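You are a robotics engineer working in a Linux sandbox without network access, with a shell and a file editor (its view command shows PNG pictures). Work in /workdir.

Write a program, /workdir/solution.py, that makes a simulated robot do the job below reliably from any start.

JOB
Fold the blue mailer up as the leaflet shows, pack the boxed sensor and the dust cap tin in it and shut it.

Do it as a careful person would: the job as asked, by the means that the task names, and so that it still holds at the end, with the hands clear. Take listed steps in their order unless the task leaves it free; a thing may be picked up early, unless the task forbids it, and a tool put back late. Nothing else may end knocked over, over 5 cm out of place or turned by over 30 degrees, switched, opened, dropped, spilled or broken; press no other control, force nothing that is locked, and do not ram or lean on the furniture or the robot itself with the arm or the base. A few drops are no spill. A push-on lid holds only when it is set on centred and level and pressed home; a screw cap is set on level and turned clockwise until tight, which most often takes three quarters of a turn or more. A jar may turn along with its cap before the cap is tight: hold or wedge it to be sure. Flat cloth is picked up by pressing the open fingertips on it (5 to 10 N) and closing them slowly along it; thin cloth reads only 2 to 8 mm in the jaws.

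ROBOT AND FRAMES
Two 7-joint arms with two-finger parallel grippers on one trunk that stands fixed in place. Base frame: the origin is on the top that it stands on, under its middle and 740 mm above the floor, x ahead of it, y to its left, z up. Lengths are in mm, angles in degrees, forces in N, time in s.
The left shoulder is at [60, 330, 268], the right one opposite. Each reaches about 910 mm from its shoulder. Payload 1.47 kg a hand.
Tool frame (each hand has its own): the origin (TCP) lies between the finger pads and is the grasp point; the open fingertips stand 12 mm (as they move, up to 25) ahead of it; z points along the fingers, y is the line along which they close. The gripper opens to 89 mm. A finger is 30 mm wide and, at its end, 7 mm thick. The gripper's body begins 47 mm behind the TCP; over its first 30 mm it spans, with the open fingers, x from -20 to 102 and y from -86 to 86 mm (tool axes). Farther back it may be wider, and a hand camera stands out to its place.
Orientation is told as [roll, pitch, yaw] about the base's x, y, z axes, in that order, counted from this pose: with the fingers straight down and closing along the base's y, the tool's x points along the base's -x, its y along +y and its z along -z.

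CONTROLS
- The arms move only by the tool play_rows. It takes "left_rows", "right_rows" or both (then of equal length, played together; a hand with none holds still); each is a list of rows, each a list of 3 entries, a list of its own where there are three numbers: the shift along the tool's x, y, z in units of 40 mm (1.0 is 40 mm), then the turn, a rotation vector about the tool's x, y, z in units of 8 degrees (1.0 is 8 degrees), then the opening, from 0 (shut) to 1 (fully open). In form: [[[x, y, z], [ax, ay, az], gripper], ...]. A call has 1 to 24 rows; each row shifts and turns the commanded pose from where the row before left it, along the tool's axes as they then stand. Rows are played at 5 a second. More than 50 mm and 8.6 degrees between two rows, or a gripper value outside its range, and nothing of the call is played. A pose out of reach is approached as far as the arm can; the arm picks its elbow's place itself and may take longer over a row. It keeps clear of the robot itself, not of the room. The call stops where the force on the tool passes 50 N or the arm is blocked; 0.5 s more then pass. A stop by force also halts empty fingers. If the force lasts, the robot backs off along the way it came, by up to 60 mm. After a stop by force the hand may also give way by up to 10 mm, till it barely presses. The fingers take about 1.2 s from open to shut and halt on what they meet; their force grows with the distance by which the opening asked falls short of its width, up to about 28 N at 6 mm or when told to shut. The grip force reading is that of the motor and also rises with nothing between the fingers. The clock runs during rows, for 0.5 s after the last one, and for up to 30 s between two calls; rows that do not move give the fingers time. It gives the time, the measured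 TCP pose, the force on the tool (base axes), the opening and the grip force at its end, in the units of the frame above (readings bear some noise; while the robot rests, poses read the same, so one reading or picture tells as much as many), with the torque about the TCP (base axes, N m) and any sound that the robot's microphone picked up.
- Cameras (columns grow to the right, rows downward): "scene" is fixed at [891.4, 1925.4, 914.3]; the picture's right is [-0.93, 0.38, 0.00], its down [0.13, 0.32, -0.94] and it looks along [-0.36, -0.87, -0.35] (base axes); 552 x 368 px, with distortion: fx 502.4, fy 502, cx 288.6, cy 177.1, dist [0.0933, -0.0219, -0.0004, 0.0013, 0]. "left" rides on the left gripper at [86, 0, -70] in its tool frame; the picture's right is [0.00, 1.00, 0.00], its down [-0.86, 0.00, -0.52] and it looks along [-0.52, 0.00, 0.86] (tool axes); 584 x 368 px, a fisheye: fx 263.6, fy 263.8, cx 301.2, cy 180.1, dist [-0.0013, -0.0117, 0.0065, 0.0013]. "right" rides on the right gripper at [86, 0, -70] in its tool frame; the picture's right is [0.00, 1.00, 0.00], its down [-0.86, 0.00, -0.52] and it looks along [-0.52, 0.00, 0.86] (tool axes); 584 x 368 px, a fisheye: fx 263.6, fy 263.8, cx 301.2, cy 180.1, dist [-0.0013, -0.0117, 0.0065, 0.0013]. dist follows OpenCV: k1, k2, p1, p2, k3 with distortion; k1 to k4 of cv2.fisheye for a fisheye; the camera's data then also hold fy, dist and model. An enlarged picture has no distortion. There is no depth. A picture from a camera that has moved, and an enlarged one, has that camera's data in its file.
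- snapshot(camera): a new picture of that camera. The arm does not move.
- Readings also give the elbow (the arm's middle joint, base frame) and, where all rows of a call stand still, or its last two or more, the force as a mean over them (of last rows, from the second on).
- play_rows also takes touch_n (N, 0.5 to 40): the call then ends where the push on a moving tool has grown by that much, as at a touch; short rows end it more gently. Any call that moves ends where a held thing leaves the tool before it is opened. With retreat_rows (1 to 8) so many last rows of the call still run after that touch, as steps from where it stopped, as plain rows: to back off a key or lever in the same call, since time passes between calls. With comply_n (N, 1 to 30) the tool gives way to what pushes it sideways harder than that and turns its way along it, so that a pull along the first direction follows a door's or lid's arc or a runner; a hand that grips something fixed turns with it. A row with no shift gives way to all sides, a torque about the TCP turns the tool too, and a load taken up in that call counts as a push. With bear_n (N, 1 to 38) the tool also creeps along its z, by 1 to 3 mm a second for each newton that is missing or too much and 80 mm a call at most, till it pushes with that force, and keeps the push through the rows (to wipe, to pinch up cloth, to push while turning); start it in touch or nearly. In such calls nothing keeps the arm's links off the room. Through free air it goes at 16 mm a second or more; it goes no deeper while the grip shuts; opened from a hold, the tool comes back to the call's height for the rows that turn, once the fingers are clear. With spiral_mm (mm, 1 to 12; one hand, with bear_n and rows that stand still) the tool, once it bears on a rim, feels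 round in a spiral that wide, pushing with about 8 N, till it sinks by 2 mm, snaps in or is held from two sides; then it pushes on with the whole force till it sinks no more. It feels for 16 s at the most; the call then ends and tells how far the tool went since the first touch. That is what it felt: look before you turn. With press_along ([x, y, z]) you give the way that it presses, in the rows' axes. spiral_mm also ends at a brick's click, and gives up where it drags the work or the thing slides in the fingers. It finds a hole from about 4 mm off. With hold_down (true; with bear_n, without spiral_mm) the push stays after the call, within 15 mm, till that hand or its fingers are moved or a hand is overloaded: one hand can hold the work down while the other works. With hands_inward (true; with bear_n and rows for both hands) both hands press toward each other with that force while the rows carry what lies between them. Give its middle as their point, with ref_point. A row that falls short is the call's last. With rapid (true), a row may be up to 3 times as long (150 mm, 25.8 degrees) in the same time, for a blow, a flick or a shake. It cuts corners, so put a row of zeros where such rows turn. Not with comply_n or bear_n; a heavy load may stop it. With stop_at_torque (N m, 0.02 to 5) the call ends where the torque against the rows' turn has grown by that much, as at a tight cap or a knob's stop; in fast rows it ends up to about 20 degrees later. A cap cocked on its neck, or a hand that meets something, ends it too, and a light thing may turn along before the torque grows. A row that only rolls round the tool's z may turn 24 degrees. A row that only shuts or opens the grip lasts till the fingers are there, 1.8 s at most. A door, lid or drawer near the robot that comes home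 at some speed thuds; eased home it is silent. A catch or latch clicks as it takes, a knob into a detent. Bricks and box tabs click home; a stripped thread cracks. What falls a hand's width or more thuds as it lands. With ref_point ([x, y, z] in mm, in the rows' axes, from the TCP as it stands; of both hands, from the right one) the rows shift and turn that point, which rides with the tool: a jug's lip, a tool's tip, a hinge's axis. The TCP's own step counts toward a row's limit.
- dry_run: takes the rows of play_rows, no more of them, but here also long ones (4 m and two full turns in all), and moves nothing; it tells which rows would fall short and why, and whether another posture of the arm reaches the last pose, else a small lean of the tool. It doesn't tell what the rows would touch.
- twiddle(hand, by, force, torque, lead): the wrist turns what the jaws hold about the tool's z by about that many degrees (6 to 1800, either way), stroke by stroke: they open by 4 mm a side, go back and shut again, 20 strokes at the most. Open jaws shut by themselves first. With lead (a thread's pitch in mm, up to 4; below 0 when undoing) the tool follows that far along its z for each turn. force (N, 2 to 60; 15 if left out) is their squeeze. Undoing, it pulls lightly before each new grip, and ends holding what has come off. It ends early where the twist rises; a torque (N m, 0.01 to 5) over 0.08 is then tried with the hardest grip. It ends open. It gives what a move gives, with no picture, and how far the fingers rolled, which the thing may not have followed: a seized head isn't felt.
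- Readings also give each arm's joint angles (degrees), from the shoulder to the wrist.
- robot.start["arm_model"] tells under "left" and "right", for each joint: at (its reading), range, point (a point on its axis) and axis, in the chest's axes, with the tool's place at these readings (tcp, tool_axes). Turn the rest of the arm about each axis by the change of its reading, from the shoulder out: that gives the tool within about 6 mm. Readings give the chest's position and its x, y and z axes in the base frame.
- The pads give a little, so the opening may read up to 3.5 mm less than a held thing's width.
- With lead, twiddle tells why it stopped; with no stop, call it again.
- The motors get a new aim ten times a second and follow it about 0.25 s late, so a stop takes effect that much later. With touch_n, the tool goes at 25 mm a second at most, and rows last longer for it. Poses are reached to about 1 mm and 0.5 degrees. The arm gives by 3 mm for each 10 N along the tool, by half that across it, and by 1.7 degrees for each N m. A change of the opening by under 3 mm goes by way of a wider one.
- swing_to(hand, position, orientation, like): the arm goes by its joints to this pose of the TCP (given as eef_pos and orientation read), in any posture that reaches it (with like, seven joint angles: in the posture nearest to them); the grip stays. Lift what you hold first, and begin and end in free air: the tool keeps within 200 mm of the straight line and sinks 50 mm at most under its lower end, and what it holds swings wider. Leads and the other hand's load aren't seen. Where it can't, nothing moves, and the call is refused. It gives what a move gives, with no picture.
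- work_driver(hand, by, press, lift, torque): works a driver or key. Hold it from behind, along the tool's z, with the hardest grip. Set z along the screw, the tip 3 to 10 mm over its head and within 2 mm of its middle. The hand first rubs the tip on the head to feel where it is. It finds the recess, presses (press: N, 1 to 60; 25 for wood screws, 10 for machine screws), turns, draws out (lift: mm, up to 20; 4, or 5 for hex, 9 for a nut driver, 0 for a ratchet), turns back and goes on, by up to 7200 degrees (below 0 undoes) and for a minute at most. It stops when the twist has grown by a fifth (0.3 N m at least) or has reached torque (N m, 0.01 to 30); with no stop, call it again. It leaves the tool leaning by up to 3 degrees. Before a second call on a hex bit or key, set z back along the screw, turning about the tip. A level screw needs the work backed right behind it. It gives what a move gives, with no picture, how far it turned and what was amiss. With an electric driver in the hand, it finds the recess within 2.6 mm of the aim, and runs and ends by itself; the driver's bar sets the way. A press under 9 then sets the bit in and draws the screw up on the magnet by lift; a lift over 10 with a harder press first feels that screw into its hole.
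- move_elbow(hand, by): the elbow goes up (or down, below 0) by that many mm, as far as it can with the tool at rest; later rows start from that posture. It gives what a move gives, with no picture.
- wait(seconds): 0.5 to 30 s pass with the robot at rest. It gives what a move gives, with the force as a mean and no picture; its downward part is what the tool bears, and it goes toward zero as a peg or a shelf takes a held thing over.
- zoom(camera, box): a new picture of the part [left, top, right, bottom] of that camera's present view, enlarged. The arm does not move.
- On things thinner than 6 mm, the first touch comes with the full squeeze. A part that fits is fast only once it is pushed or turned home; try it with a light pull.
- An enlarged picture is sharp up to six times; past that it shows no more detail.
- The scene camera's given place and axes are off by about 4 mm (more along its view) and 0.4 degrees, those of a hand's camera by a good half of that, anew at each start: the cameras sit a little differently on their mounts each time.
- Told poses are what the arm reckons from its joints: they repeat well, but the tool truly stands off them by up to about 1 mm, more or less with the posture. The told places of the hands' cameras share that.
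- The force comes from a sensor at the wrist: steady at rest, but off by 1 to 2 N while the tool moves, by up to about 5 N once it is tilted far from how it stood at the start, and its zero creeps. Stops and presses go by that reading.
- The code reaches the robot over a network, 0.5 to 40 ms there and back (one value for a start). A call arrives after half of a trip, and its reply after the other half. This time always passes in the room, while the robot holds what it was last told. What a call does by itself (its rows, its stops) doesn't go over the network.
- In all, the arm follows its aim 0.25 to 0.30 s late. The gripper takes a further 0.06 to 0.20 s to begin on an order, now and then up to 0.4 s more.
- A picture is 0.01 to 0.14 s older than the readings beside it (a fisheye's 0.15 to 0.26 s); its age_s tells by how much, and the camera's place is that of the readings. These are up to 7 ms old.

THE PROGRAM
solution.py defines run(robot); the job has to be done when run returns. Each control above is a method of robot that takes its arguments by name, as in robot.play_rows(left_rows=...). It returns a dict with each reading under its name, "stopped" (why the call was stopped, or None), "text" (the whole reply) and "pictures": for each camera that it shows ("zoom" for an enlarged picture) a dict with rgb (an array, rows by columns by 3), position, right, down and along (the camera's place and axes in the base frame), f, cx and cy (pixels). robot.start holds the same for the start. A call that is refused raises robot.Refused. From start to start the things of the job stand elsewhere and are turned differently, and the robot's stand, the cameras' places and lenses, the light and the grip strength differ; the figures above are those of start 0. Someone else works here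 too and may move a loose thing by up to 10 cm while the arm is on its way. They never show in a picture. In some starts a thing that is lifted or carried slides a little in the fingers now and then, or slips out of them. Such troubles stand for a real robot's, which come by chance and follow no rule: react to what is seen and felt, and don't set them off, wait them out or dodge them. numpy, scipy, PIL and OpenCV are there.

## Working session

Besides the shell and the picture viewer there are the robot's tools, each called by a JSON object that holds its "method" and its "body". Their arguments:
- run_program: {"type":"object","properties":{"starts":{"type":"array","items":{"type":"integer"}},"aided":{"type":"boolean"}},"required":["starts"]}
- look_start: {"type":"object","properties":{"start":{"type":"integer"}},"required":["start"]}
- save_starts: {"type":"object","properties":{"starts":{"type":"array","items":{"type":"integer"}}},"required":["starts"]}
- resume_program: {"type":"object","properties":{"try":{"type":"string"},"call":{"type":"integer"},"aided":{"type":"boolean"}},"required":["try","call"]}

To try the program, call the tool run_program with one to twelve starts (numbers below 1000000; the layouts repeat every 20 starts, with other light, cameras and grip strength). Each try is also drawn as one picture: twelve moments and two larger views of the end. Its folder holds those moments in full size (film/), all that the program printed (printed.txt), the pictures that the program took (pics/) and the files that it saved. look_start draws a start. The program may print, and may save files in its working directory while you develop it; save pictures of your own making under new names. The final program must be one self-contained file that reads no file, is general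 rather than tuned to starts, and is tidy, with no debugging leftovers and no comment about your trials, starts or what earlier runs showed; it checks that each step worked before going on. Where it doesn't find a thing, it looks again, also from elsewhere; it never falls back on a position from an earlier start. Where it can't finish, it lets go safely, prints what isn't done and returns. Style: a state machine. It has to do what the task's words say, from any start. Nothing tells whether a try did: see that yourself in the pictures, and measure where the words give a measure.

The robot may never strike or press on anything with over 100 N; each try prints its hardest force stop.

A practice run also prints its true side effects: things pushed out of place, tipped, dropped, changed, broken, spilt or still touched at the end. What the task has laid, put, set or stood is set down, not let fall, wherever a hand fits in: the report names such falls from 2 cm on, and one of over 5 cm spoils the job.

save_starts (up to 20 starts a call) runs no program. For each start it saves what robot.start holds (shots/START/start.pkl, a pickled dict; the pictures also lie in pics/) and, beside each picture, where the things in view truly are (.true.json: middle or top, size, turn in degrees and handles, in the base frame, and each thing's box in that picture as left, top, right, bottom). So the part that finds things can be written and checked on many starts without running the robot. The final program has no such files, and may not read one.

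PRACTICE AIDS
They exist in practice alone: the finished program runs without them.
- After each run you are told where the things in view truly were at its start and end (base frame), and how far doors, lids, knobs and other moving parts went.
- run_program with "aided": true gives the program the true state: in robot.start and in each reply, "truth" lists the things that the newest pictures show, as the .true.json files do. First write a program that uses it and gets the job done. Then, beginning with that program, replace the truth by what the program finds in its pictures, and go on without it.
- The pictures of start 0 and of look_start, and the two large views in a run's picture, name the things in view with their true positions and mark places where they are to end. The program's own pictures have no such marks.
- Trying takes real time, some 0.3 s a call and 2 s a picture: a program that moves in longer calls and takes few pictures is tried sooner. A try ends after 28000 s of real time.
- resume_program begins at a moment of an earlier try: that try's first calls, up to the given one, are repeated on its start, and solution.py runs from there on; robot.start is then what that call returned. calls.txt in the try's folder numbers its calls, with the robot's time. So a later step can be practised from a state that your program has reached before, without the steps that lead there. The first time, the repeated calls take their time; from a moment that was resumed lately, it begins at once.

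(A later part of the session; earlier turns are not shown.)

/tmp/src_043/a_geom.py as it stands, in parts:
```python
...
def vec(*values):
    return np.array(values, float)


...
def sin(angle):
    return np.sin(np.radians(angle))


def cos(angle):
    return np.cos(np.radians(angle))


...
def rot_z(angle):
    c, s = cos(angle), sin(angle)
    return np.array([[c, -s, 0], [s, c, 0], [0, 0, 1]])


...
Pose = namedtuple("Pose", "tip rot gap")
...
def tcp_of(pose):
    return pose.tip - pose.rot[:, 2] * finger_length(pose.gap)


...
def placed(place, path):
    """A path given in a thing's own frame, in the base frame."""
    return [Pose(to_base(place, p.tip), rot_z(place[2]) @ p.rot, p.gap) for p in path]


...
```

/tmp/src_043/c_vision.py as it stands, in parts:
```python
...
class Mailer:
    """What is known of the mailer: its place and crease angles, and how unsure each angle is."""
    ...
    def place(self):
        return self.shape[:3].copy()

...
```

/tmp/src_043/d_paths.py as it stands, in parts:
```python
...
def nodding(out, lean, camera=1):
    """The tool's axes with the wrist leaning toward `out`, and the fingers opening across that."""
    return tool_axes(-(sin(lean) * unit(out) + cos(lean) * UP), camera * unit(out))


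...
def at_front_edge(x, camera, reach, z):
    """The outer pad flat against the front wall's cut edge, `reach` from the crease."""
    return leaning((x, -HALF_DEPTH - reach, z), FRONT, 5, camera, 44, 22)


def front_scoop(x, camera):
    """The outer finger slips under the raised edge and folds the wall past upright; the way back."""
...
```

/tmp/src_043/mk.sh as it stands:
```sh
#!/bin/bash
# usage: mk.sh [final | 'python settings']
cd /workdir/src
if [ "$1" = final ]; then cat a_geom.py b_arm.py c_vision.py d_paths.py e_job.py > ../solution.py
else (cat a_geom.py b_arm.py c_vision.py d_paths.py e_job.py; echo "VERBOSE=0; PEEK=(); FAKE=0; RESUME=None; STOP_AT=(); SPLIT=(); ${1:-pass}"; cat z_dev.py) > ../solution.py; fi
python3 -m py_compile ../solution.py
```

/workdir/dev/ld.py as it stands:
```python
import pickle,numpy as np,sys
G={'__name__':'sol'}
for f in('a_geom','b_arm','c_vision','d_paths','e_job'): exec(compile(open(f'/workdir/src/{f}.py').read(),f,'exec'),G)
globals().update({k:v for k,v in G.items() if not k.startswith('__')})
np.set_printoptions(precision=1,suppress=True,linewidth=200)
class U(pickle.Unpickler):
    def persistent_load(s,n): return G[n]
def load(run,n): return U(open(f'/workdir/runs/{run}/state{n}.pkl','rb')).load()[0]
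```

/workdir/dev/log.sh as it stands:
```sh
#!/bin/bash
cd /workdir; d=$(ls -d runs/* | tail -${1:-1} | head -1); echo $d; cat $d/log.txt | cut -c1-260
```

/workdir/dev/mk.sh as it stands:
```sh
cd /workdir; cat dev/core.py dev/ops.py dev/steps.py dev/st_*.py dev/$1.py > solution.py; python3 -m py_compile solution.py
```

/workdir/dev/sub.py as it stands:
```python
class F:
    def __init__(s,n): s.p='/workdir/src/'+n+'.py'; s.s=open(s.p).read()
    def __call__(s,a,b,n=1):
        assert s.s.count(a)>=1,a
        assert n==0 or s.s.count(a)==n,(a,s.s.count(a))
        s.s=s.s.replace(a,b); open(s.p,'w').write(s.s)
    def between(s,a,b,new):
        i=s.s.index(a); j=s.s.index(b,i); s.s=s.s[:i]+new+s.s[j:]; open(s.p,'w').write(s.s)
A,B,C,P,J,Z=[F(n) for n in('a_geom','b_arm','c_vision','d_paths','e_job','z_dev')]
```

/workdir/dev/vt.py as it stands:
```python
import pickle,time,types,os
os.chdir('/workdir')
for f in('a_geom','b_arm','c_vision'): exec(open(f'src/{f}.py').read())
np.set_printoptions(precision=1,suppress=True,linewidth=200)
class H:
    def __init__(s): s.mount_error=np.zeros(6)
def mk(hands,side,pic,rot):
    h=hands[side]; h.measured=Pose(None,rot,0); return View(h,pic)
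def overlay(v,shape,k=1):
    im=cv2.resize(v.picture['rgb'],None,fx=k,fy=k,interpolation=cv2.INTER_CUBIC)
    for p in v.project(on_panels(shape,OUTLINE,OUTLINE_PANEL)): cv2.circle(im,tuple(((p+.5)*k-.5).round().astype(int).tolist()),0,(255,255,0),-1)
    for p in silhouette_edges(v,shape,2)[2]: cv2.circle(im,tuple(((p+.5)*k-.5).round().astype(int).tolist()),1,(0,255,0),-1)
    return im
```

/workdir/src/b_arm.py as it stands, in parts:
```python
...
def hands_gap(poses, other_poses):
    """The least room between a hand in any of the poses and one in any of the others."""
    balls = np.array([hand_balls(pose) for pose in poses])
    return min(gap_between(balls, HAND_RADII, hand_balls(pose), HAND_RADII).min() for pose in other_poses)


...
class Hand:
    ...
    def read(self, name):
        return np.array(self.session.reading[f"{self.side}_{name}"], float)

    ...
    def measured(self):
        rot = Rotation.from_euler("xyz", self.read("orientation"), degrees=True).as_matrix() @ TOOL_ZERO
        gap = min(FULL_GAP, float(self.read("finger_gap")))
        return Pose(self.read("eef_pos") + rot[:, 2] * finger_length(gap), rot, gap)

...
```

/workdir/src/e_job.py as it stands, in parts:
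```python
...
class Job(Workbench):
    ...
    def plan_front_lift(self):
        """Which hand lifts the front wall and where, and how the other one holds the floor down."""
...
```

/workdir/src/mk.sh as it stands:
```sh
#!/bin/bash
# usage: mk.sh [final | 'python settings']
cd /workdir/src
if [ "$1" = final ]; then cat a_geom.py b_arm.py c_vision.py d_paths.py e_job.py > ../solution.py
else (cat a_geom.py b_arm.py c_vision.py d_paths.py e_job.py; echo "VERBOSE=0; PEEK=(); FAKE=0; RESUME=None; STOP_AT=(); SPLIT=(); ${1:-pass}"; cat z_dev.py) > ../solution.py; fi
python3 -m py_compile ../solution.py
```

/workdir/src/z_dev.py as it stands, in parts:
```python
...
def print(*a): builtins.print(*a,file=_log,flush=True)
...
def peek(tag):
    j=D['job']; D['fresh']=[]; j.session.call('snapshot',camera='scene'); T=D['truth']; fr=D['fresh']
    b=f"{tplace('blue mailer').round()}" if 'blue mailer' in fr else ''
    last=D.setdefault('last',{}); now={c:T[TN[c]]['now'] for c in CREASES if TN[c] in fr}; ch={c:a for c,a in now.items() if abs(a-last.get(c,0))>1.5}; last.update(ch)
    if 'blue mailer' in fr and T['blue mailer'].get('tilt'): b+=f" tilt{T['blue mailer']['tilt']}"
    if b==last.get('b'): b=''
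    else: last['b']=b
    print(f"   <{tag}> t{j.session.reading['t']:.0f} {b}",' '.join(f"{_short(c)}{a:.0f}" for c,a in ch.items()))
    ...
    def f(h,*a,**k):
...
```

```bash
cd /workdir && for s in 2 7; do echo "### $s"; cut -c1-250 runs/045_start$s/log.txt | head -75; done
```

```text
### 2
== find the things call0 t0.0 real0
  L1 t39 [226. 204.  41.] err[ 2.5 -1.  -0.2] ag0.96 o173354 d0.2 
== make room call23 t38.7 real60
  item dust cap tin [ 208. -164.    0.] share0.84 err[-1.1 -0.1] z9.0 tilt0 
  item dust cap tin [ 288. -372.    0.] share0.83 err[-1.4  0. ] z9.0 tilt0 
  item boxed sensor [145. -40. 140.] share0.77 err[-0.6  1. ] z10.0 tilt0 
    STOP 73.1 stopped in row 13 (right hand): the held thing left the tool; the comm clear_table
  item boxed sensor [191. -23. 132.] share0.00 err[-57.2  47.2] z10.0 tilt0 
Could not make room: the boxed sensor did not get to its place.
== make room call52 t78.3 real121
  item boxed sensor [247. -71. 180.] share0.76 err[-1.2 -0.9] z10.0 tilt0 
  item boxed sensor [ 297. -281.  180.] share0.74 err[-1.2 -0.8] z10.0 tilt0 
== raise the front wall call66 t94.9 real150
  L2 t96 [224. 205.  41.] err[ 2.1  0.4 -0.1] ag0.98 o22015 d0.4 
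  L3 t104 [225. 204.  41.] err[ 1.9 -0.8 -0.1] ag0.97 o116246 d0.2 
  L4 t112 [255. 137.  43.] err[ 1.  -1.6 -0.6] ag0.98 o54761 d0.3 
  L5 t122 [253. 137.  44.] err[-0.6 -0.6 -0.2] ag0.81 o84958 d0.3 
  L6 t135 [256. 139.  43.] err[ 2.4 -2.5 -0.7] ag0.81 o164367 d0.2 
  L7 t150 [248. 147.  43.] err[-0.7 -2.6 -0.2] ag0.83 o154879 d0.4 f11/12
  L8 t159 [248. 145.  43.] err[-0.8 -2.5  0. ] ag0.84 o96555 d0.2 f53/50
== set the front wall call116 t159.3 real292
  L9 t160 [248. 145.  43.] err[-0.8 -2.4  0. ] ag0.84 o96574 d0.2 
  L10 t171 [251. 146.  43.] err[ 1.9 -3.2 -0. ] ag0.89 o36391 d0.6 
  L11 t188 [279. 108. 184.] err[-2.   0.9 -0.9] ag0.91 o80210 d0.3 f91/89
== raise the back wall call137 t203.8 real402
  L12 t223 [280. 107. 183.] err[-4.8  3.  -0.5] ag0.72 o157075 d1.2 f86/86 b7/8 l9/6 fe+-7/-8 fe--7/-8
  L13 t242 [276. 107. 182.] err[-1.8  2.6 -0.3] ag0.54 o31982 d2.3 b35/35 l9/2
  L14 t242 [275. 108. 182.] err[-1.1  2.5 -0.3] ag0.50 o32017 d1.9 
  L15 t242 [275. 108. 182.] err[-1.3  2.5 -0.3] ag0.53 o32014 d2.0 
  L16 t267 [277. 113. 183.] err[-2.7  2.7 -0.7] ag0.27 o48852 d2.5 b85/26 l9/117 t0/-16 be+-8/1 w+0/-22 be--8/0
  L17 t267 [277. 113. 183.] err[-2.4  2.3 -0.5] ag0.28 o49043 d2.7 
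  L18 t267 [277. 113. 183.] err[-2.4  2.3 -0.5] ag0.28 o49064 d2.7 
    STOP 272.8 stopped in row 3 (left hand): the held thing left the tool; the comman raise_back
  L19 t275 [276. 113. 183.] err[-1.7  2.6 -0.6] ag0.52 o43079 d0.5 f81/79 b85/33 l9/87
  L20 t275 [276. 113. 183.] err[-1.7  2.5 -0.5] ag0.52 o43077 d0.5 
  L21 t275 [276. 113. 183.] err[-1.7  2.6 -0.6] ag0.51 o43112 d0.5 
  L22 t292 [277. 114. 183.] err[-3.3  1.2 -0.6] ag0.57 o27712 d0.6 b90/33 l13/87
== fold the left ears call185 t292.5 real566
  L23 t294 [277. 114. 183.] err[-3.4  1.4 -0.5] ag0.58 o27729 d0.5 
  L24 t303 [276. 114. 183.] err[-1.9  1.4 -0.6] ag0.70 o71529 d0.7 b78/33
  L25 t315 [260.  32. 110.] err[-0.5  0.4 -0.3] ag0.60 o85578 d0.9 f90/90 b87/37 be+-12 be--14/0
  L26 t318 [260.  34. 110.] err[ 0.7  0.  -0.5] ag0.67 o92025 d0.7 l19/86 be--20/0
  L27 t323 [260.  32. 110.] err[ 0.3  0.  -0.5] ag0.62 o68277 d0.7 f86/86
  L28 t332 [259.  32. 110.] err[ 0.5  0.6 -0.4] ag0.57 o29019 d0.5 f92/86
  L29 t340 [262.  32. 110.] err[-0.3 -2.  -0.2] ag0.49 o56346 d0.5 
  L30 t340 [262.  32. 110.] err[-0.5 -2.1 -0.2] ag0.48 o56309 d0.5 
  L31 t340 [262.  32. 110.] err[-0.5 -2.1 -0.2] ag0.48 o56316 d0.5 
  L32 t350 [263.  33. 110.] err[ 1.  -2.   0.3] ag0.45 o80630 d0.5 f91/90 b94/37
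  L33 t350 [263.  33. 110.] err[ 1.2 -2.1  0.3] ag0.44 o80732 d0.6 
  L34 t350 [263.  33. 110.] err[ 1.4 -2.1  0.3] ag0.43 o80730 d0.5 be+-17/1
  L35 t354 [261.  31. 110.] err[-0.3 -0.3 -0. ] ag0.56 o90592 d0.4 b83/37 l13/85 be+-8/1 fe-1/-8 be--15
  L36 t383 [260.  30. 110.] err[-0.3  0.9 -0.1] ag0.62 o122765 d0.2 l12/76 fe-90/92 be-90/35
== lock the left wall call249 t383.4 real721
    heard 418.0  click, click
== fold the right ears call273 t427.6 real814
  L37 t432 [261.  31. 110.] err[-0.2  0.2 -0.5] ag0.43 o96747 d0.5 l9/86 fe-90/90 be-90/89 o-90/90 t-91/90 i-88/89
  L38 t432 [261.  31. 110.] err[-0.1 -0.2 -0.3] ag0.42 o96739 d0.5 
  L39 t432 [261.  31. 110.] err[-0.1 -0.2 -0.3] ag0.42 o96739 d0.5 
  L40 t445 [261.  31. 110.] err[-0.2  0.5  0.2] ag0.58 o25868 d1.0 b86/26
  L41 t451 [260.  32. 110.] err[0.8 0.3 0.3] ag0.59 o41877 d0.4 
  L42 t461 [260. -30.  70.] err[ 1.5 -0.5 -0.1] ag0.49 o47040 d0.3 b78/26 l1/85
  L43 t461 [259. -30.  70.] err[1.1 0.4 0.5] ag0.52 o47240 d0.5 
  L44 t461 [259. -30.  70.] err[ 0.6 -0.   0.2] ag0.56 o47104 d0.4 
  L45 t491 [259. -30.  70.] err[1.1 0.2 0.1] ag0.50 o94011 d0.3 fe+90/92 be+90/27
  L46 t491 [259. -30.  70.] err[1.2 0.2 0.1] ag0.50 o94002 d0.3 
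  L47 t491 [259. -30.  70.] err[1.2 0.2 0.1] ag0.50 o94002 d0.3 
  L48 t500 [260. -30.  70.] err[ 1.6 -0.4 -0.3] ag0.41 o48021 d0.3 b78/36
  L49 t500 [260. -30.  70.] err[ 1.6 -0.4 -0.3] ag0.40 o48017 d0.3 
  L50 t500 [260. -30.  70.] err[ 1.6 -0.4 -0.3] ag0.40 o48017 d0.3 
  L51 t506 [260. -30.  70.] err[ 1.6 -0.5 -0.4] ag0.54 o57514 d0.3 b85/36 l12/84
  L52 t506 [260. -30.  70.] err[ 1.6 -0.5 -0.4] ag0.53 o57503 d0.3 
  L53 t506 [260. -30.  70.] err[ 1.6 -0.5 -0.4] ag0.52 o57503 d0.3 
  L54 t513 [260. -30.  70.] err[ 1.7 -0.5 -0.4] ag0.42 o54676 d0.3 
  L55 t513 [260. -30.  70.] err[ 1.8 -0.5 -0.4] ag0.43 o54683 d0.3 
  L56 t513 [260. -30.  70.] err[ 1.7 -0.5 -0.4] ag0.43 o54683 d0.3 
### 7
== find the things call0 t0.0 real0
  L1 t42 [327. 238. 129.] err[-1.   0.1 -0.4] ag0.99 o202587 d0.2 
== make room call23 t42.0 real66
  item boxed sensor [ 318. -157.   96.] share0.76 err[-1.1  0.1] z10.0 tilt0 
  item boxed sensor [ 294. -280.    0.] share0.76 err[-0.5  0. ] z10.0 tilt0 
  item dust cap tin [346.  10.   0.] share0.82 err[-0.9  0.1] z9.0 tilt0 
  item dust cap tin [ 288. -372.    0.] share0.83 err[-1.   0.4] z9.0 tilt0 
== raise the front wall call53 t85.9 real141
  L2 t87 [326. 239. 129.] err[-0.4  0.  -0.4] ag0.98 o22604 d0.3 
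  L3 t95 [325. 239. 129.] err[ 0.4  0.9 -0.4] ag0.98 o108856 d0.3 
Could not raise the front wall: the right hand finds nothing to bear on.
== raise the front wall call73 t108.8 real190
  L4 t110 [323. 234. 129.] err[ 0.8  0.4 -0.2] ag0.97 o116547 d0.3 
  L5 t124 [325. 234. 129.] err[-1.3 -0.8 -0. ] ag0.96 o117596 d0.3 
    STOP 127.9 stopped in row 4 (left hand): the held thing left the tool; the comman raise_front/drag
  L6 t134 [316. 153. 120.] err[-2.5 -0.8 -0.1] ag0.99 o60676 d0.3 
  L7 t143 [314. 155. 120.] err[-0.2  0.6 -0.1] ag0.99 o110601 d0.3 
  L8 t157 [315. 156. 120.] err[ 0.3 -0.2 -0.1] ag0.93 o165741 d0.3 
  L9 t171 [315. 156. 120.] err[ 0.1 -0.7 -0. ] ag0.92 o156367 d0.4 f13/14
  L10 t180 [313. 156. 120.] err[ 0.1  0.6 -0.3] ag0.95 o121891 d0.3 f52/49
== set the front wall call127 t180.3 real342
  L11 t182 [313. 156. 120.] err[ 0.2  0.5 -0.3] ag0.96 o121768 d0.3 
  L12 t192 [315. 155. 120.] err[-1.4 -0.8 -0.3] ag0.97 o41563 d0.4 
  L13 t204 [277. 108. 184.] err[-2.7  2.7 -0.9] ag0.85 o79107 d0.5 f91/89
== raise the back wall call148 t220.1 real446
  L14 t241 [275. 109. 183.] err[-2.5  1.7  0.4] ag0.83 o156747 d0.8 f90/86 b7/8 l8/6 fe+-6/-8 fe--7/-8
  L15 t260 [273. 109. 182.] err[-2.1  1.7 -0.1] ag0.56 o29661 d1.4 b35/36 l8/2
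  L16 t285 [274. 112. 183.] err[-2.7 -1.   0.7] ag0.88 o64165 d1.4 f92/83 b80/89 l8/12 be+-9/-12 w+0/-6 be--10/-12
    STOP 289.1 stopped in row 3 (left hand): the held thing left the tool; the comman raise_back
  L17 t292 [272. 111. 182.] err[-1.1 -0.2  0.5] ag0.95 o47760 d0.4 f87/83 b89/89 be--14/-12
== fold the left ears call189 t291.5 real592
  L18 t293 [272. 111. 182.] err[-1.1 -0.2  0.5] ag0.95 o47686 d0.4 
  L19 t305 [272. 111. 182.] err[-1.3 -0.3  0.2] ag0.92 o67218 d0.3 fe--0/-8
  L20 t332 [260.  30. 469.] err[-2.2 -1.4 -0.6] ag0.84 o78687 d0.4 f92/90 b84/81 fe--4/-8
  L21 t360 [258.  30. 469.] err[-2.2  0.5 -0.5] ag0.73 o126940 d0.3 b83/77 fe-91/92 be-90/86
== lock the left wall call224 t360.0 real719
    REACH 364.9 lock_side/raise_side ["right hand out of reach, approached as far as the arm can: row 10 (row 10: the arm would meet the robot's body; short by 5.0 mm and 0.0 degrees)"] [array([ -8., -47.,  20., 177.,  64.,  81., -46.])] [array([ 191
  L22 t411 [259.  30. 469.] err[-2.3 -0.  -1.3] ag0.42 o115325 d0.4 b85/80 fe-91/90 t-0/33 i-0/71 w-0/3
  L23 t411 [259.  30. 469.] err[-1.8 -0.3 -1.1] ag0.73 o124680 d0.4 be+-14 o-52 t-53/33 i-53/71
  L24 t411 [260.  26. 469.] err[-6.   0.5 -0.9] ag0.35 o117941 d0.8 be+-8 o-90 t-91/33 i-88/71
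Could not lock the left wall: the side wall's tabs do not hold.
== lock the left wall call258 t419.7 real848
  L25 t421 [259.  32. 469.] err[-1.6 -0.7 -0.7] ag0.68 o86683 d0.5 f93/86 fe+-2/-8 be+-13/-12 o-53 t-52/33 i-51/71
  L26 t433 [260.  31. 469.] err[-2.8 -1.6 -0.5] ag0.83 o68065 d0.4 l1/12 fe+-7/-8 o-62
  L27 t442 [259.  30. 469.] err[-2.7 -0.8 -0.6] ag0.66 o76762 d0.5 f91/90 o-66 t-48 i-46/71
Could not lock the left wall: the side wall's inner half does not go down.
== lock the left wall call285 t456.1 real911
  L28 t457 [254.  37. 469.] err[-0.8 -0.4 -0.9] ag0.71 o92983 d0.3 f85/86 l4/9 o-53/52 t-62/32 i-41/71
  L29 t466 [254.  35. 469.] err[-3.1  0.1 -1.2] ag0.69 o64479 d0.4 b86/83 l-2/9
  L30 t475 [261.  31. 469.] err[-2.7 -0.9 -0.5] ag0.76 o76329 d0.4 f90/90 o-60 t-58
  L31 t508 [260.  30. 469.] err[-3.1 -0.1 -0.7] ag0.40 o114278 d0.4 o-3 t-0/33 i-0/72
  L32 t508 [260.  30. 469.] err[-2.9 -0.4 -0.6] ag0.67 o123666 d0.3 o-54 t-64/33 i-42/72
  L33 t508 [260.  30. 469.] err[-3.1 -0.2 -0.7] ag0.49 o117588 d0.4 o-90 t-91/33 i-88/72
Could not lock the left wall: the side wall's tabs do not hold.
Not done: lock the left wall, fold the right ears, lock the right wall, pack the sensor, pack the tin, fold the right wing, fold the tuck flap, fold the left wing, check the flaps, shut the lid.
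end t 522.7 real 1082
```

View /workdir/runs/045_start2/film.png

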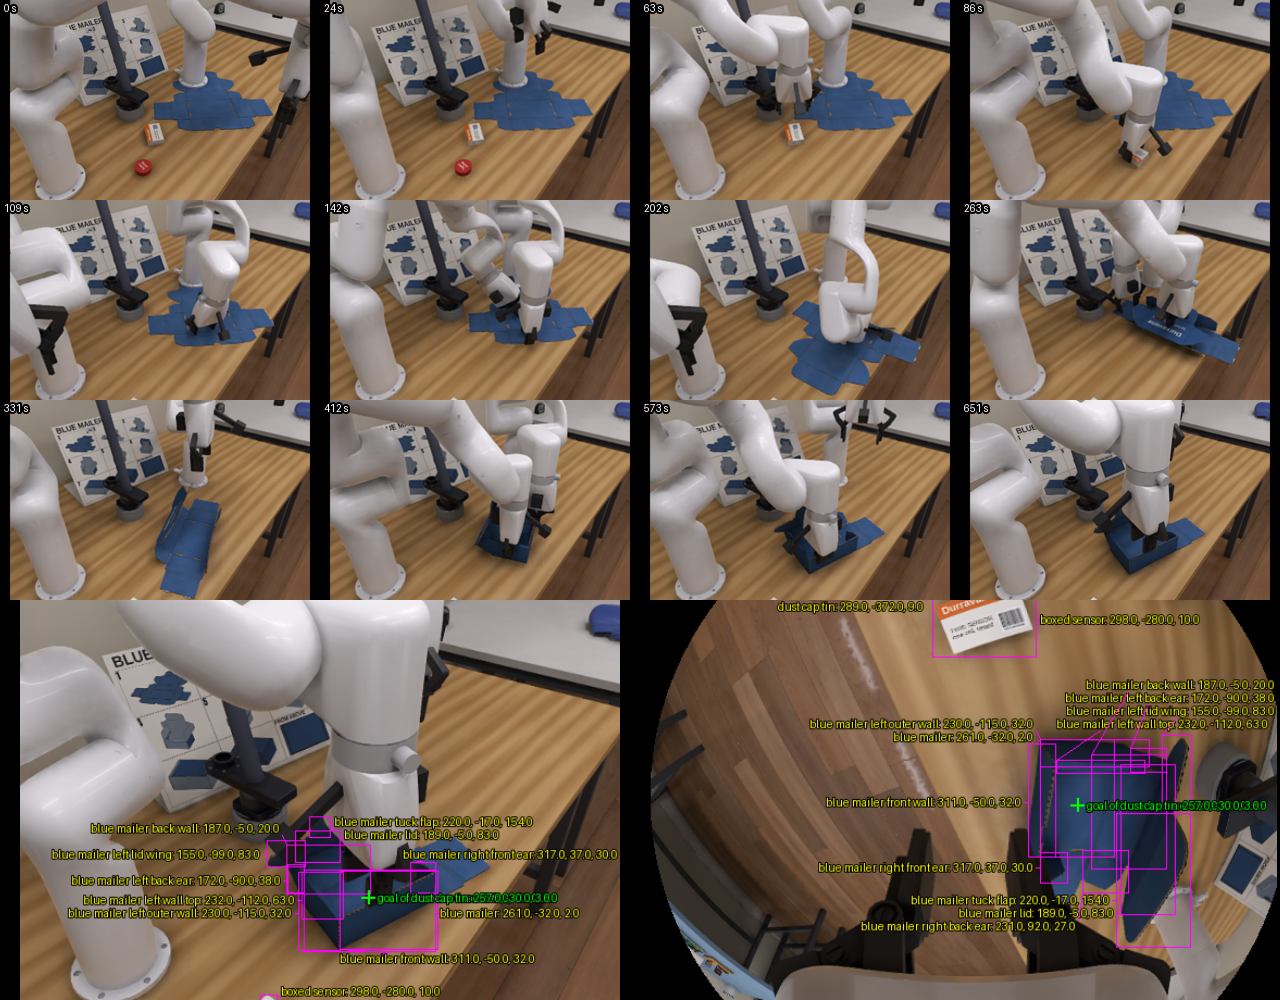

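```bash
cd /workdir && cut -c1-200 runs/045_start6/log.txt | sed -n 8,40p; cat dev/ov.py; ls runs/045_start2/pics | head -80 | tr '\n' ' '; sed -n 137,185p runs/045_start2/calls.txt | tr '\n' ';'
```

```text
  item boxed sensor [316. -61.  67.] share0.78 err[-0.6 -0.8] z10.0 tilt0 
  item boxed sensor [ 298. -280.    0.] share0.77 err[-0.1  0. ] z10.0 tilt0 
== raise the front wall call66 t92.5 real149
  L2 t94 [211. 130.  90.] err[-0.4  0.2  0.3] ag0.98 o24235 d0.4 
  L3 t100 [211. 129.  90.] err[-0.6  0.5  0.3] ag0.98 o97776 d0.3 
  L4 t112 [212. 132.  90.] err[ 0.5 -1.3  0.3] ag0.66 o160935 d0.5 
    STOP 118.3 stopped in row 6 (right hand): the force on the tool passed its limit  raise_front/lift_front_edge
Could not raise the front wall: the left hand was stopped: stopped in row 6 (right hand): the force on the tool passed its limit at 50 N (the readings are from after the stop); the commanded pose is n
== raise the front wall call92 t123.5 real217
  L5 t125 [208. 131.  90.] err[-0.9  0.  -0.1] ag0.81 o138781 d0.4 
  L6 t137 [209. 132.  90.] err[-0.1 -0.7  0. ] ag0.98 o117152 d0.3 
    STOP 141.2 stopped in row 3 (left hand): the force on the tool passed its limit a raise_front/drag
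Could not raise the front wall: the left hand was stopped: stopped in row 3 (left hand): the force on the tool passed its limit at 50 N (the readings are from after the stop); the commanded pose is no
== raise the front wall call108 t143.9 real251
  L7 t145 [214. 127.  90.] err[ 0.1 -1.2  0.1] ag0.98 o93587 d0.3 
  L8 t153 [213. 127.  90.] err[-0.2 -0.3  0.2] ag0.95 o120557 d0.4 
    STOP 157.2 stopped in row 3 (left hand): the held thing left the tool; the comman raise_front/drag
  L9 t162 [248.  78.  94.] err[-0.5 -0.6 -0.3] ag0.98 o57916 d0.4 
  L10 t172 [246.  77.  94.] err[-1.1  0.9 -0.4] ag0.97 o100716 d0.3 
  L11 t185 [248.  80.  94.] err[ 0.5 -1.4 -0.5] ag0.76 o163300 d0.5 
    l t192.0 F[ 32.   2. -11.] gap48.8 raise_front/lift_front_edge
  L12 t200 [247.  79.  93.] err[-0.5  0.  -0.5] ag0.83 o154084 d0.5 
    STOP 205.7 stopped in row 6 (right hand): the force on the tool passed its limit  raise_front/lift_front_edge
Could not raise the front wall: the left hand was stopped: stopped in row 6 (right hand): the force on the tool passed its limit at 50 N (the readings are from after the stop); the commanded pose is n
    REACH 210.9 withdraw ["right hand out of reach, approached as far as the arm can: row 4 (row 4: the arm would meet the robot's body; short by 20.0 mm and 0.0 degrees)"] [array([ 88.,   0.,  -2., 1
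    REACH 215.5 withdraw ["right hand out of reach, approached as far as the arm can: row 1 (row 1: the arm would meet the robot's body; short by 23.0 mm and 0.0 degrees)"] [array([ 88.,   0.,  -2., 1
Not done: raise the front wall, set the front wall, raise the back wall, fold the left ears, lock the left wall, fold the right ears, lock the right wall, pack the sensor, pack the tin, fold the right
end t 215.5 real 392
# overlay of logged looks: ov.py run n1 n2 ...
import sys; exec(open('/workdir/dev/vt.py').read())
def load(run,n):
    vs,shape,spread,fit,T=pickle.load(open(f'/workdir/runs/{run}/look{n}.pkl','rb')); hands={'left':H(),'right':H()}; V=[]
    for side,pic,rot,me in vs: hands[side].mount_error=me; V.append(mk(hands,side,pic,rot))
    return V,shape,spread,fit,T
if __name__=='__main__':
    rows=[]
    for n in sys.argv[2:]:
        V,shape,spread,fit,T=load(sys.argv[1],n); rows.append(np.hstack([overlay(v,fit) for v in V[:2]]))
    cv2.imwrite('/tmp/a.png',np.vstack(rows)[...,::-1])
000_left.json 000_left.png 000_right.json 000_right.png 000_scene.json 000_scene.png 008_left.json 008_left.png 009_right.json 009_right.png 015_right.json 015_right.png 020_right.json 020_right.png 025_left.json 025_left.png 029_left.json 029_left.png 034_right.json 034_right.png 047_right.json 047_right.png 052_right.json 052_right.png 062_right.json 062_right.png 068_right.json 068_right.png 081_right.json 081_right.png 083_left.json 083_left.png 084_right.json 084_right.png 091_left.json 091_left.png 092_right.json 092_right.png 099_left.json 099_left.png 100_right.json 100_right.png 106_left.json 106_left.png 107_right.json 107_right.png 117_left.json 117_left.png 118_right.json 118_right.png 131_left.json 131_left.png 132_right.json 132_right.png 139_left.json 139_left.png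 140_right.json 140_right.png 142_left.json 142_left.png 143_right.json 143_right.png 149_left.json 149_left.png 150_right.json 150_right.png 160_left.json 160_left.png 161_right.json 161_right.png 179_left.json 179_left.png 180_right.json 180_right.png 193_left.json 193_left.png 194_right.json 194_right.png 202_left.json 202_left.png 137 203.8 s play_rows;138 206.8 s swing_to;139 208.9 s play_rows;140 210.7 s play_rows;141 212.0 s play_rows;142 213.3 s play_rows;143 215.1 s play_rows;144 217.2 s play_rows;145 218.7 s play_rows;146 220.1 s play_rows;147 221.2 s play_rows;148 222.3 s play_rows;149 223.3 s wait;150 223.3 s snapshot;151 223.4 s snapshot;152 227.4 s play_rows;153 229.2 s play_rows;154 230.3 s play_rows;155 233.6 s swing_to;156 235.3 s play_rows;157 236.6 s play_rows;158 238.2 s play_rows;159 239.5 s play_rows;160 240.6 s play_rows;161 241.6 s wait;162 241.7 s snapshot;163 241.7 s snapshot;164 247.5 s play_rows;165 248.4 s play_rows;166 250.9 s play_rows;167 263.5 s wait;168 266.0 s play_rows;169 267.0 s wait;170 267.0 s snapshot;171 267.1 s snapshot;172 271.7 s play_rows;173 272.8 s play_rows;174 274.1 s play_rows;175 275.1 s wait;176 275.1 s snapshot;177 275.2 s snapshot;178 278.9 s play_rows;179 283.8 s play_rows;180 285.2 s play_rows;181 290.3 s swing_to;182 291.5 s play_rows;183 292.5 s wait;184 292.5 s snapshot;185 292.5 s snapshot;
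```

```bash
cd /workdir && cat > /tmp/ed.py <<'EOF'
exec(open('/workdir/dev/sub.py').read())
Z('''peek(f"{c.line[10:24]}#{i} F{(h.read('force')@rot_z(D['job'].mailer.place[2])).round()} g{h.measured.gap:.0f}")''',
  '''peek(f"{c.line[10:24]}#{i} F{(h.read('force')@rot_z(D['job'].mailer.place[2])).round()} O{(h.other.read('force')@rot_z(D['job'].mailer.place[2])).round()} g{h.measured.gap:.0f}")''')
Z('''peek(f"{c.line[5:34]} F{(h.read('force')@rot_z(D['job'].mailer.place[2])).round()} g''','''peek(f"{c.line[5:34]} F{(h.read('force')@rot_z(D['job'].mailer.place[2])).round()} O{(h.other.read('force')@rot_z(D['job'].mailer.place[2])).round()} g''')
Z('''        if c.name in PEEK and fn.__name__=='move' and any(w in c.line for w in SPLIT):
            path=list(a[0])''','''        if c.name in PEEK and fn.__name__=='move' and any(w in c.line for w in SPLIT):
            path=list(a[0]); k.pop('touch_n',0) if 'NOTOUCH' in SPLIT else 0''')
EOF
python3 /tmp/ed.py; src/mk.sh 'TRIES=1; PEEK=("raise_back","bear"); SPLIT=("(rise)","range(10, 71"); RESUME=[("045_start2",137)]; STOP_AT=("fold the left ears",)'
```

```text
(no output)
```

{"method": "resume_program", "body": {"try": "045_start2", "call": 137, "aided": true}}

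```text
start 2: the program ran to its end; ended at 285 s after 92 calls; force stops 0; side effects: none; picture: runs/046_start2/film.png
truly, at the start (base frame, mm): blue mailer middle [223.0, 203.0, 2.0], turned 41.0 degrees; boxed sensor middle [146.0, -41.0, 10.0], turned 140.0 degrees; blue mailer inside top [221.0, 206.0, 3.0], turned 41.0 degrees; dust cap tin middle [209.0, -164.0, 9.0], turned -14.0 degrees; blue mailer right inner wall middle [364.0, 326.0, 2.0], turned to 0.0 degrees (shut 90.0, open 0.0); blue mailer right wall top middle [339.0, 304.0, 2.0], turned to 0.0 degrees (shut 90.0, open 0.0); blue mailer right back ear middle [251.0, 337.0, 2.0], turned to 0.0 degrees (shut 90.0, open 0.0); blue mailer right outer wall middle [313.0, 282.0, 2.0], turned to -0.0 degrees (shut 90.0, open 0.0); blue mailer right lid wing middle [189.0, 394.0, 2.0], turned to 0.0 degrees (shut 90.0, open 0.0); blue mailer right front ear middle [360.0, 213.0, 2.0], turned to -0.0 degrees (shut 90.0, open 0.0); blue mailer front wall middle [279.0, 140.0, 2.0], turned to 0.0 degrees (shut 90.0, open 0.0); blue mailer back wall middle [168.0, 267.0, 2.0], turned to -0.0 degrees (shut 90.0, open 0.0); blue mailer lid middle [114.0, 329.0, 2.0], turned to -0.0 degrees (shut 90.0, open 0.0); blue mailer left front ear middle [196.0, 70.0, 2.0], turned to -0.0 degrees (shut 90.0, open 0.0); blue mailer tuck flap middle [62.0, 388.0, 2.0], turned to -0.0 degrees (shut 90.0, open 0.0)
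truly, at the end (base frame, mm): blue mailer middle [274.0, 118.0, 2.0], turned 179.0 degrees; boxed sensor middle [298.0, -280.0, 10.0], turned -180.0 degrees; blue mailer inside top [274.0, 114.0, 3.0], turned 179.0 degrees; dust cap tin middle [289.0, -372.0, 9.0], turned -13.0 degrees; blue mailer right lid wing middle [174.0, 66.0, 115.0], turned to -2.3 degrees (shut 90.0, open 0.0); blue mailer right back ear middle [165.0, 60.0, 30.0], turned to -11.9 degrees (shut 90.0, open 0.0); blue mailer right inner wall middle [88.0, 120.0, 2.0], turned to 0.7 degrees (shut 90.0, open 0.0); blue mailer right wall top middle [121.0, 120.0, 2.0], turned to -0.7 degrees (shut 90.0, open 0.0); blue mailer right front ear middle [166.0, 178.0, 30.0], turned to -7.7 degrees (shut 90.0, open 0.0); blue mailer right outer wall middle [155.0, 119.0, 2.0], turned to 0.1 degrees (shut 90.0, open 0.0); blue mailer lid middle [273.0, 66.0, 114.0], turned to 5.7 degrees (shut 90.0, open 0.0); blue mailer tuck flap middle [273.0, 71.0, 193.0], turned to -0.1 degrees (shut 90.0, open 0.0); blue mailer left lid wing middle [372.0, 65.0, 115.0], turned to 0.3 degrees (shut 90.0, open 0.0); blue mailer back wall middle [273.0, 63.0, 32.0], turned to 87.9 degrees (shut 90.0, open 0.0); blue mailer front wall middle [274.0, 174.0, 32.0], turned to 85.7 degrees (shut 90.0, open 0.0); blue mailer left back ear middle [381.0, 57.0, 30.0], turned to -11.9 degrees (shut 90.0, open 0.0)
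truly, parts that move: blue mailer right inner wall turns from 90 (shut) to 0 (open) degrees: 0 at the start, 0 to 1.4 on the way, 0.7 at the end; blue mailer right wall top turns from 90 (shut) to 0 (open) degrees: 0 at the start, -0.7 to 2.1 on the way, -0.7 at the end; blue mailer right back ear turns from 90 (shut) to 0 (open) degrees: 0 at the start, -26.4 to 0.1 on the way, -11.9 at the end; blue mailer right outer wall turns from 90 (shut) to 0 (open) degrees: -0 at the start, -0.3 to 2.9 on the way, 0.1 at the end; blue mailer right lid wing turns from 90 (shut) to 0 (open) degrees: 0 at the start, -9.6 to 0.9 on the way, -2.3 at the end; blue mailer right front ear turns from 90 (shut) to 0 (open) degrees: -0 at the start, -19.3 to -0 on the way, -7.7 at the end; blue mailer front wall turns from 90 (shut) to 0 (open) degrees: 0 at the start, 0 to 144.9 on the way, 85.7 at the end; blue mailer back wall turns from 90 (shut) to 0 (open) degrees: -0 at the start, -0 to 147.2 on the way, 87.9 at the end
```

```bash
cd /workdir && sh dev/log.sh 1
```

```text
runs/046_start2
== raise the back wall call137 t203.8 real349
   <.move(self.mailer.path(entry[ F[-1. -1.  0.] O[0. 0. 0.] g0 z8> t212 [ 258.  103. -175.] tilt19 f71 fe+-8 fe--8
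   <r.move(self.mailer.path([Pose F[ 0. -0.  1.] O[-1. -1. -0.] g0 z9> t217 [ 275.  111. -176.] tilt6 f86 b2 l2
   <move([shifted(self.pose, -UP  F[0. 1. 3.] O[-1. -1. -1.] g0 z3> t219 [ 275.  111. -176.] tilt1 b8 l6
   <move([shifted(self.pose, -UP  F[ 5. -4. 20.] O[-1. -1. -1.] g0 z2> t220 [ 275.  111. -177.] 
   <move([shifted(self.pose, -UP  F[ 6. -5. 23.] O[-2. -1. -1.] g0 z2> t222 [ 275.  110. -177.] 
   <move([shifted(self.pose, -UP  F[ 7. -6. 28.] O[-2. -1. -1.] g0 z2> t223 [ 276.  110. -177.] 
   <r.bear(HOLD_FORCE) F[ 7. -6. 28.] O[-2. -1. -1.] g0 z2> t223  
  L1 t224 [282. 107. 183.] err[-5.4  2.9 -0.2] ag0.65 o156814 d1.3 f86/86 b7/8 l9/6 fe+-7/-8 fe--7/-8
   <(self.mailer.p#0 F[-4. -2. -1.] O[ 7. -5. 27.] g0> t225  b14 l10
   <(self.mailer.p#1 F[-2. -1. -1.] O[ 7. -5. 28.] g0> t226  b22 t2
   <(self.mailer.p#2 F[-2. -1. -1.] O[ 7. -5. 27.] g0> t227  b30 l12
   <(self.mailer.p#3 F[-2. -1. -1.] O[ 7. -5. 27.] g0> t228  b40
   <(self.mailer.p#4 F[-2.  0. -1.] O[ 7. -5. 27.] g0> t229  b50
   <(self.mailer.p#5 F[-1. -0. -1.] O[ 7. -5. 27.] g0> t230  b59 l10
   <(self.mailer.p#6 F[-1. -0. -0.] O[ 7. -5. 27.] g0> t232  b68
   <.move(self.mailer.path([under F[-1. -1.  0.] O[ 6. -5. 27.] g0 z89> t233  b35 l2
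   <r.move(self.mailer.path([flap F[0. 0. 0.] O[-1. -1. -0.] g62 z8> t241 [ 274.  112. -177.] 
   <move([shifted(self.pose, -UP  F[ 0. -3. 10.] O[-1. -1.  0.] g63 z4> t242  
   <move([shifted(self.pose, -UP  F[-0. -4. 23.] O[-1. -1.  0.] g65 z4> t244  
   <move([shifted(self.pose, -UP  F[-0. -5. 27.] O[-1. -1.  0.] g66 z3> t245  
   <r.bear(HOLD_FORCE) F[-0. -5. 27.] O[-1. -1.  0.] g66 z3> t245  
  L2 t246 [276. 109. 182.] err[-1.8  2.8 -0.6] ag0.53 o33291 d1.6 b35/35 l9/2
  L3 t246 [276. 109. 182.] err[-2.2  2.8 -0.6] ag0.52 o33230 d3.6 
  L4 t246 [276. 109. 182.] err[-1.9  2.8 -0.6] ag0.52 o33280 d3.4 
   <(self.mailer.p#0 F[-1. -1. -0.] O[-0. -5. 26.] g0> t248 [ 274.  112. -177.] tilt1 b43
   <(self.mailer.p#1 F[-1. -1. -0.] O[-1. -5. 26.] g0> t249 [ 274.  112. -177.] tilt3 b51 l5
   <(self.mailer.p#2 F[-1. -0. -1.] O[-0. -4. 26.] g0> t250 [ 274.  112. -177.] tilt4 b59 l6 o+2
   <(self.mailer.p#3 F[-1. -0. -1.] O[-0. -5. 26.] g0> t251  b67 l8
   <(self.mailer.p#4 F[-2. -0.  0.] O[-0. -5. 26.] g0> t252  b77
   <(self.mailer.p#5 F[-1.  0.  0.] O[-0. -5. 26.] g0> t253 [ 274.  112. -177.] tilt5 b88
   <(self.mailer.p#6 F[-10.  -0.   7.] O[ 1. -6. 26.] g0> t254 [ 274.  112. -177.] tilt6 b96 l12 t+2 w+-10
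   <(self.mailer.p#7 F[-1.  0.  1.] O[ 1. -5. 26.] g0> t255 [ 274.  111. -177.] b106 l13 t-0 o+-0 t+-0 w+-6
   <(self.mailer.p#8 F[-0.  1.  0.] O[ 1. -4. 26.] g0> t257  b108 l11
   <(self.mailer.p#9 F[-1.  1.  1.] O[ 0. -5. 26.] g0> t258  b117 l9 w+-4
   <(self.mailer.p#10 F[-0.  2.  2.] O[ 0. -5. 26.] g0> t259  b124 l6
   <.move(self.mailer.path(push), F[1. 4. 5.] O[ 0. -5. 26.] g0 z34> t260 [ 274.  112. -177.] b137 be+-2 be--2
   <.press_down(18, rows=10) F[ 3.  3. 16.] O[ 0. -5. 26.] g0 z29> t262  b145 be+-17 be--17
   <.move(self.mailer.path(back[: F[ 0. -1.  0.] O[ 0. -4. 26.] g0 z40> t278  b112 be+-12 w+-2 be--12
  L5 t279 [275. 113. 184.] err[-1.4 -1.3  0.8] ag0.55 o60922 d1.6 b115/112 l34/6 be+-14/-12 be--8/-12
   <.move(self.mailer.path(back[- F[ 0. -1.  0.] O[ 1. -4. 26.] g0 z178> t282  
    STOP 282.6 stopped in row 3 (left hand): the held thing left the tool; the comman raise_back
   <r.move([shifted(holder.pose,  F[0. 0. 0.] O[-0. -0.  0.] g62 z131> t284 [274. 118. 179.] b88
  L6 t285 [275. 118. 180.] err[-1.5 -0.2  0.8] ag0.87 o48310 d0.4 b84/88 l12/6 be+-7/-12 w+0/-2 be--13/-12
== fold the left ears call229 t284.9 real579
end t 284.9 real 579
```

```bash
cd /workdir && ls runs/046_start2/pics | grep scene.png | tr '\n' ' ' && python3 - <<'EOF'
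import glob,cv2,numpy as np
fs=sorted(glob.glob('/workdir/runs/046_start2/pics/*scene.png'))
sel=fs[-14:-2]
ims=[cv2.imread(f) for f in sel]
print([f.split('/')[-1] for f in sel], ims[0].shape)
cv2.imwrite('/tmp/a.png',np.vstack([np.hstack([cv2.resize(im[60:330,120:450],None,fx=1.2,fy=1.2) for im in ims[i:i+4]]) for i in (0,4,8)]))
EOF
```

```text
171_scene.png 175_scene.png 177_scene.png 179_scene.png 181_scene.png 183_scene.png 184_scene.png 189_scene.png 191_scene.png 193_scene.png 195_scene.png 197_scene.png 199_scene.png 201_scene.png 203_scene.png 208_scene.png 210_scene.png 212_scene.png 214_scene.png 215_scene.png 220_scene.png 222_scene.png 224_scene.png 226_scene.png 228_scene.png 230_scene.png 232_scene.png 234_scene.png 236_scene.png 238_scene.png 240_scene.png 242_scene.png 244_scene.png 248_scene.png 253_scene.png 256_scene.png ['224_scene.png', '226_scene.png', '228_scene.png', '230_scene.png', '232_scene.png', '234_scene.png', '236_scene.png', '238_scene.png', '240_scene.png', '242_scene.png', '244_scene.png', '248_scene.png'] (368, 552, 3)
```

View /tmp/a.png

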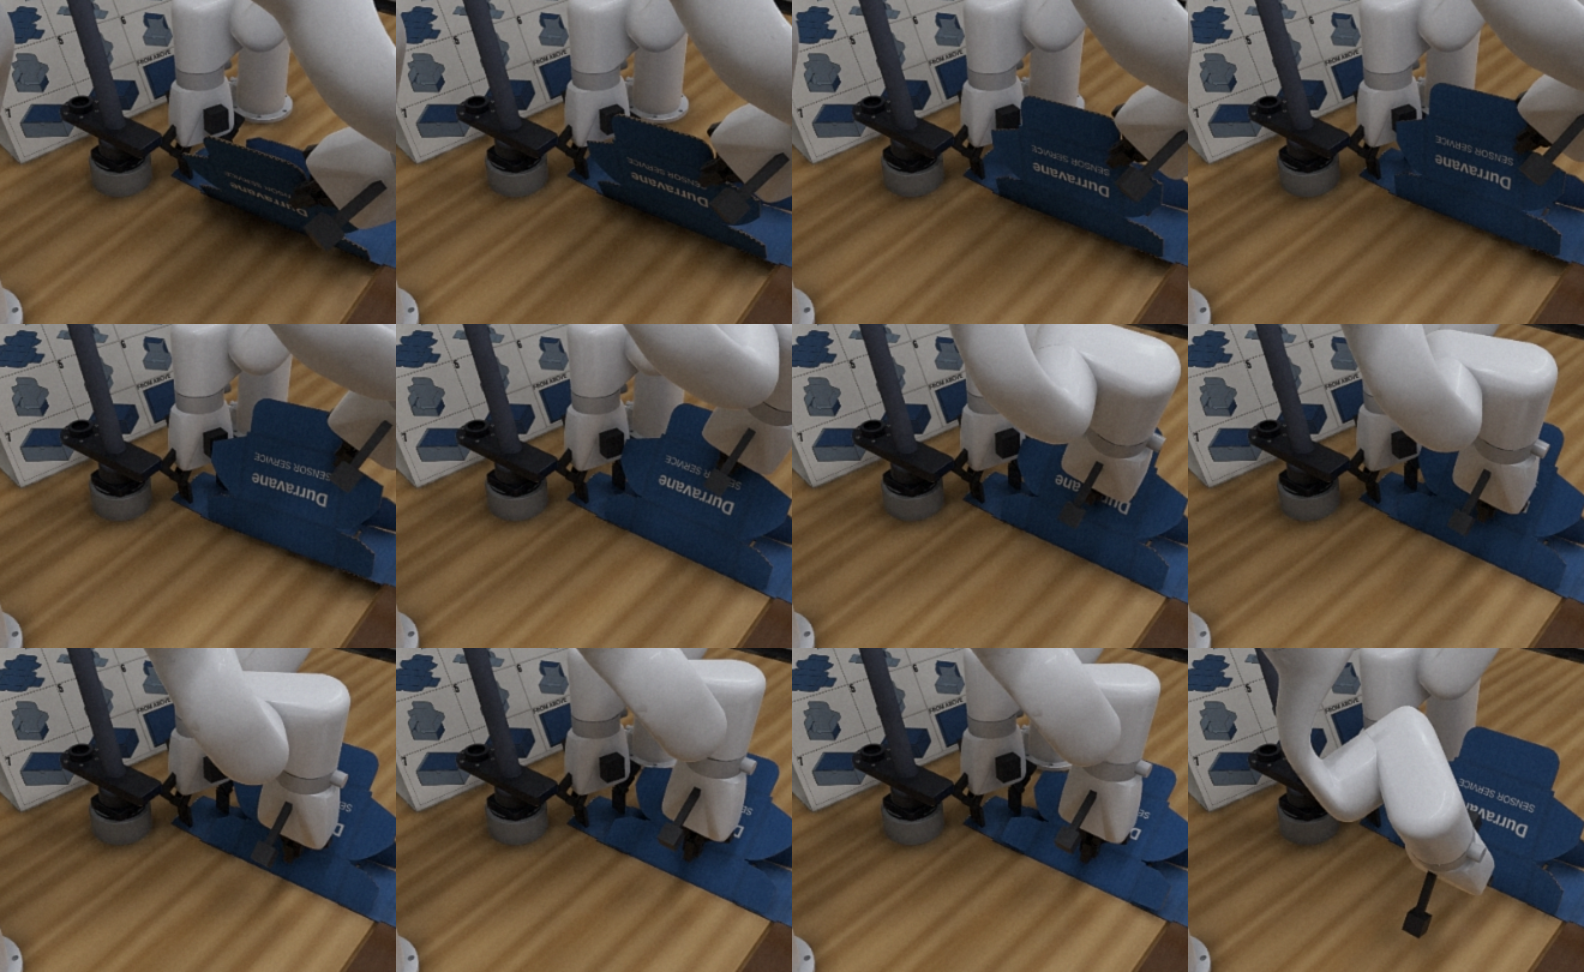

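```bash
cd /workdir && cat > /tmp/t2.py <<'EOF'
exec(open('/workdir/dev/ld.py').read())
import json
f='/workdir/runs/046_start2/pics/224_scene'
c=json.load(open(f+'.json')); print({k:v for k,v in c.items()})
im=cv2.imread(f+'.png'); Z=5; im=cv2.resize(im,None,fx=Z,fy=Z,interpolation=cv2.INTER_CUBIC)
R=np.array([c['right'],c['down'],c['along']]); K=np.array([[c['f'],0,c['cx']],[0,c.get('fy',c['f']),c['cy']],[0,0,1]])
def pr(P): return (cv2.projectPoints((np.array(P,float)-c['position'])@R.T,np.zeros(3),np.zeros(3),K,np.array(c['dist']))[0][:,0]+.5)*Z
pose=placed(vec(282,107,183),[Pose(vec(183,-2,3),nodding((cos(25),-sin(25),0),5),66)])[0]
T=lambda p:tcp_of(pose)+np.array(p,float)@pose.rot.T
for d in (47,77,107,137,167):
    q=pr(T([(-20,-50,-d),(-20,50,-d),(-60,50,-d),(-60,-50,-d)])).astype(int)
    q2=pr(T([(0,0,-d),(-20,0,-d),(-40,0,-d),(-60,0,-d)])).astype(int)
    for p in q2: cv2.circle(im,tuple(p),3,(0,0,255),-1)
    q3=pr(T([(0,-50,-d),(0,50,-d)])).astype(int)
    for p in q3: cv2.circle(im,tuple(p),3,(0,255,0),-1)
x,y=pr(T([(0,0,-90)]))[0].astype(int)
cv2.imwrite('/tmp/a.png',im[max(0,y-400):y+400,x-400:x+400])
for run,n,place in (('045_start6',66,(211,130,90)),('045_start6',108,(248,78,94)),('045_start14',93,(209,109,69)),('045_start2',66,(255,137,43)),('045_start7',73,(316,153,120)),('045_start7',53,(326,239,129)),('045_start9',54,(229,176,104)),('045_start5',0,(261,89,79)),('045_start8',0,(257,184,118)),('045_start11',0,(221,192,100))):
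    job=load(run,n); job.mailer=Mailer(vec(*place))
    sc,lifter,x,camera,press=job.plan_front_lift()
    path=[at_front_edge(x, camera, 67, 60), at_front_edge(x, camera, 67, 0),at_front_edge(x, camera, 50, 36)]
    print(run,round(sc),lifter.side,x,camera,'holder back',-press.rot[:,2].round(2),'cam',press.rot[:,0].round(2),'gap',[round(hands_gap([p],[press])) for p in path+front_scoop(x,camera)[0]])
EOF
python3 /tmp/t2.py
```

```text
{'position': [574.2, -535.8, 630.7], 'right': [0.7938, 0.6082, 0.0], 'down': [0.3551, -0.4634, -0.8119], 'along': [-0.4938, 0.6444, -0.5838], 'f': 493.0, 'cx': 288.6, 'cy': 177.1, 'fy': 492.5, 'dist': [0.0933, -0.0219, -0.0004, 0.0013, 0], 'model': 'radial', 'age_s': 0.017}
045_start6 21 left 30 -1 holder back [-0.6  0.3  0.8] cam [0.4 0.9 0. ] gap [65, 53, 42, 120, 113, 94, 91, 85, 71, 55, 42, 29, 19]
045_start6 18 left 30 -1 holder back [-0.3  0.6  0.8] cam [0.9 0.5 0. ] gap [74, 60, 49, 124, 114, 95, 92, 89, 78, 62, 49, 35, 25]
045_start14 15 left 30 -1 holder back [-0.6  0.3  0.8] cam [0.4 0.9 0. ] gap [65, 53, 42, 120, 113, 94, 91, 85, 71, 55, 42, 29, 19]
045_start2 24 left -30 -1 holder back [-0.6  0.3  0.8] cam [0.4 0.9 0. ] gap [65, 53, 42, 120, 113, 94, 91, 85, 71, 55, 42, 29, 19]
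045_start7 24 left 30 -1 holder back [-0.3  0.6  0.8] cam [0.9 0.5 0. ] gap [74, 60, 49, 124, 114, 95, 92, 89, 78, 62, 49, 35, 25]
045_start7 24 left 30 -1 holder back [-0.3  0.6  0.8] cam [0.9 0.5 0. ] gap [74, 60, 49, 124, 114, 95, 92, 89, 78, 62, 49, 35, 25]
045_start9 25 left 30 -1 holder back [-0.6  0.3  0.8] cam [0.4 0.9 0. ] gap [65, 53, 42, 120, 113, 94, 91, 85, 71, 55, 42, 29, 19]
045_start5 25 left 30 -1 holder back [-0.6  0.3  0.8] cam [-0.4 -0.9 -0. ] gap [63, 32, 34, 94, 96, 85, 80, 74, 68, 51, 40, 29, 19]
045_start8 23 left 30 -1 holder back [-0.3  0.6  0.8] cam [0.9 0.5 0. ] gap [74, 60, 49, 124, 114, 95, 92, 89, 78, 62, 49, 35, 25]
045_start11 25 left 30 -1 holder back [-0.6  0.3  0.8] cam [0.4 0.9 0. ] gap [65, 53, 42, 120, 113, 94, 91, 85, 71, 55, 42, 29, 19]
```

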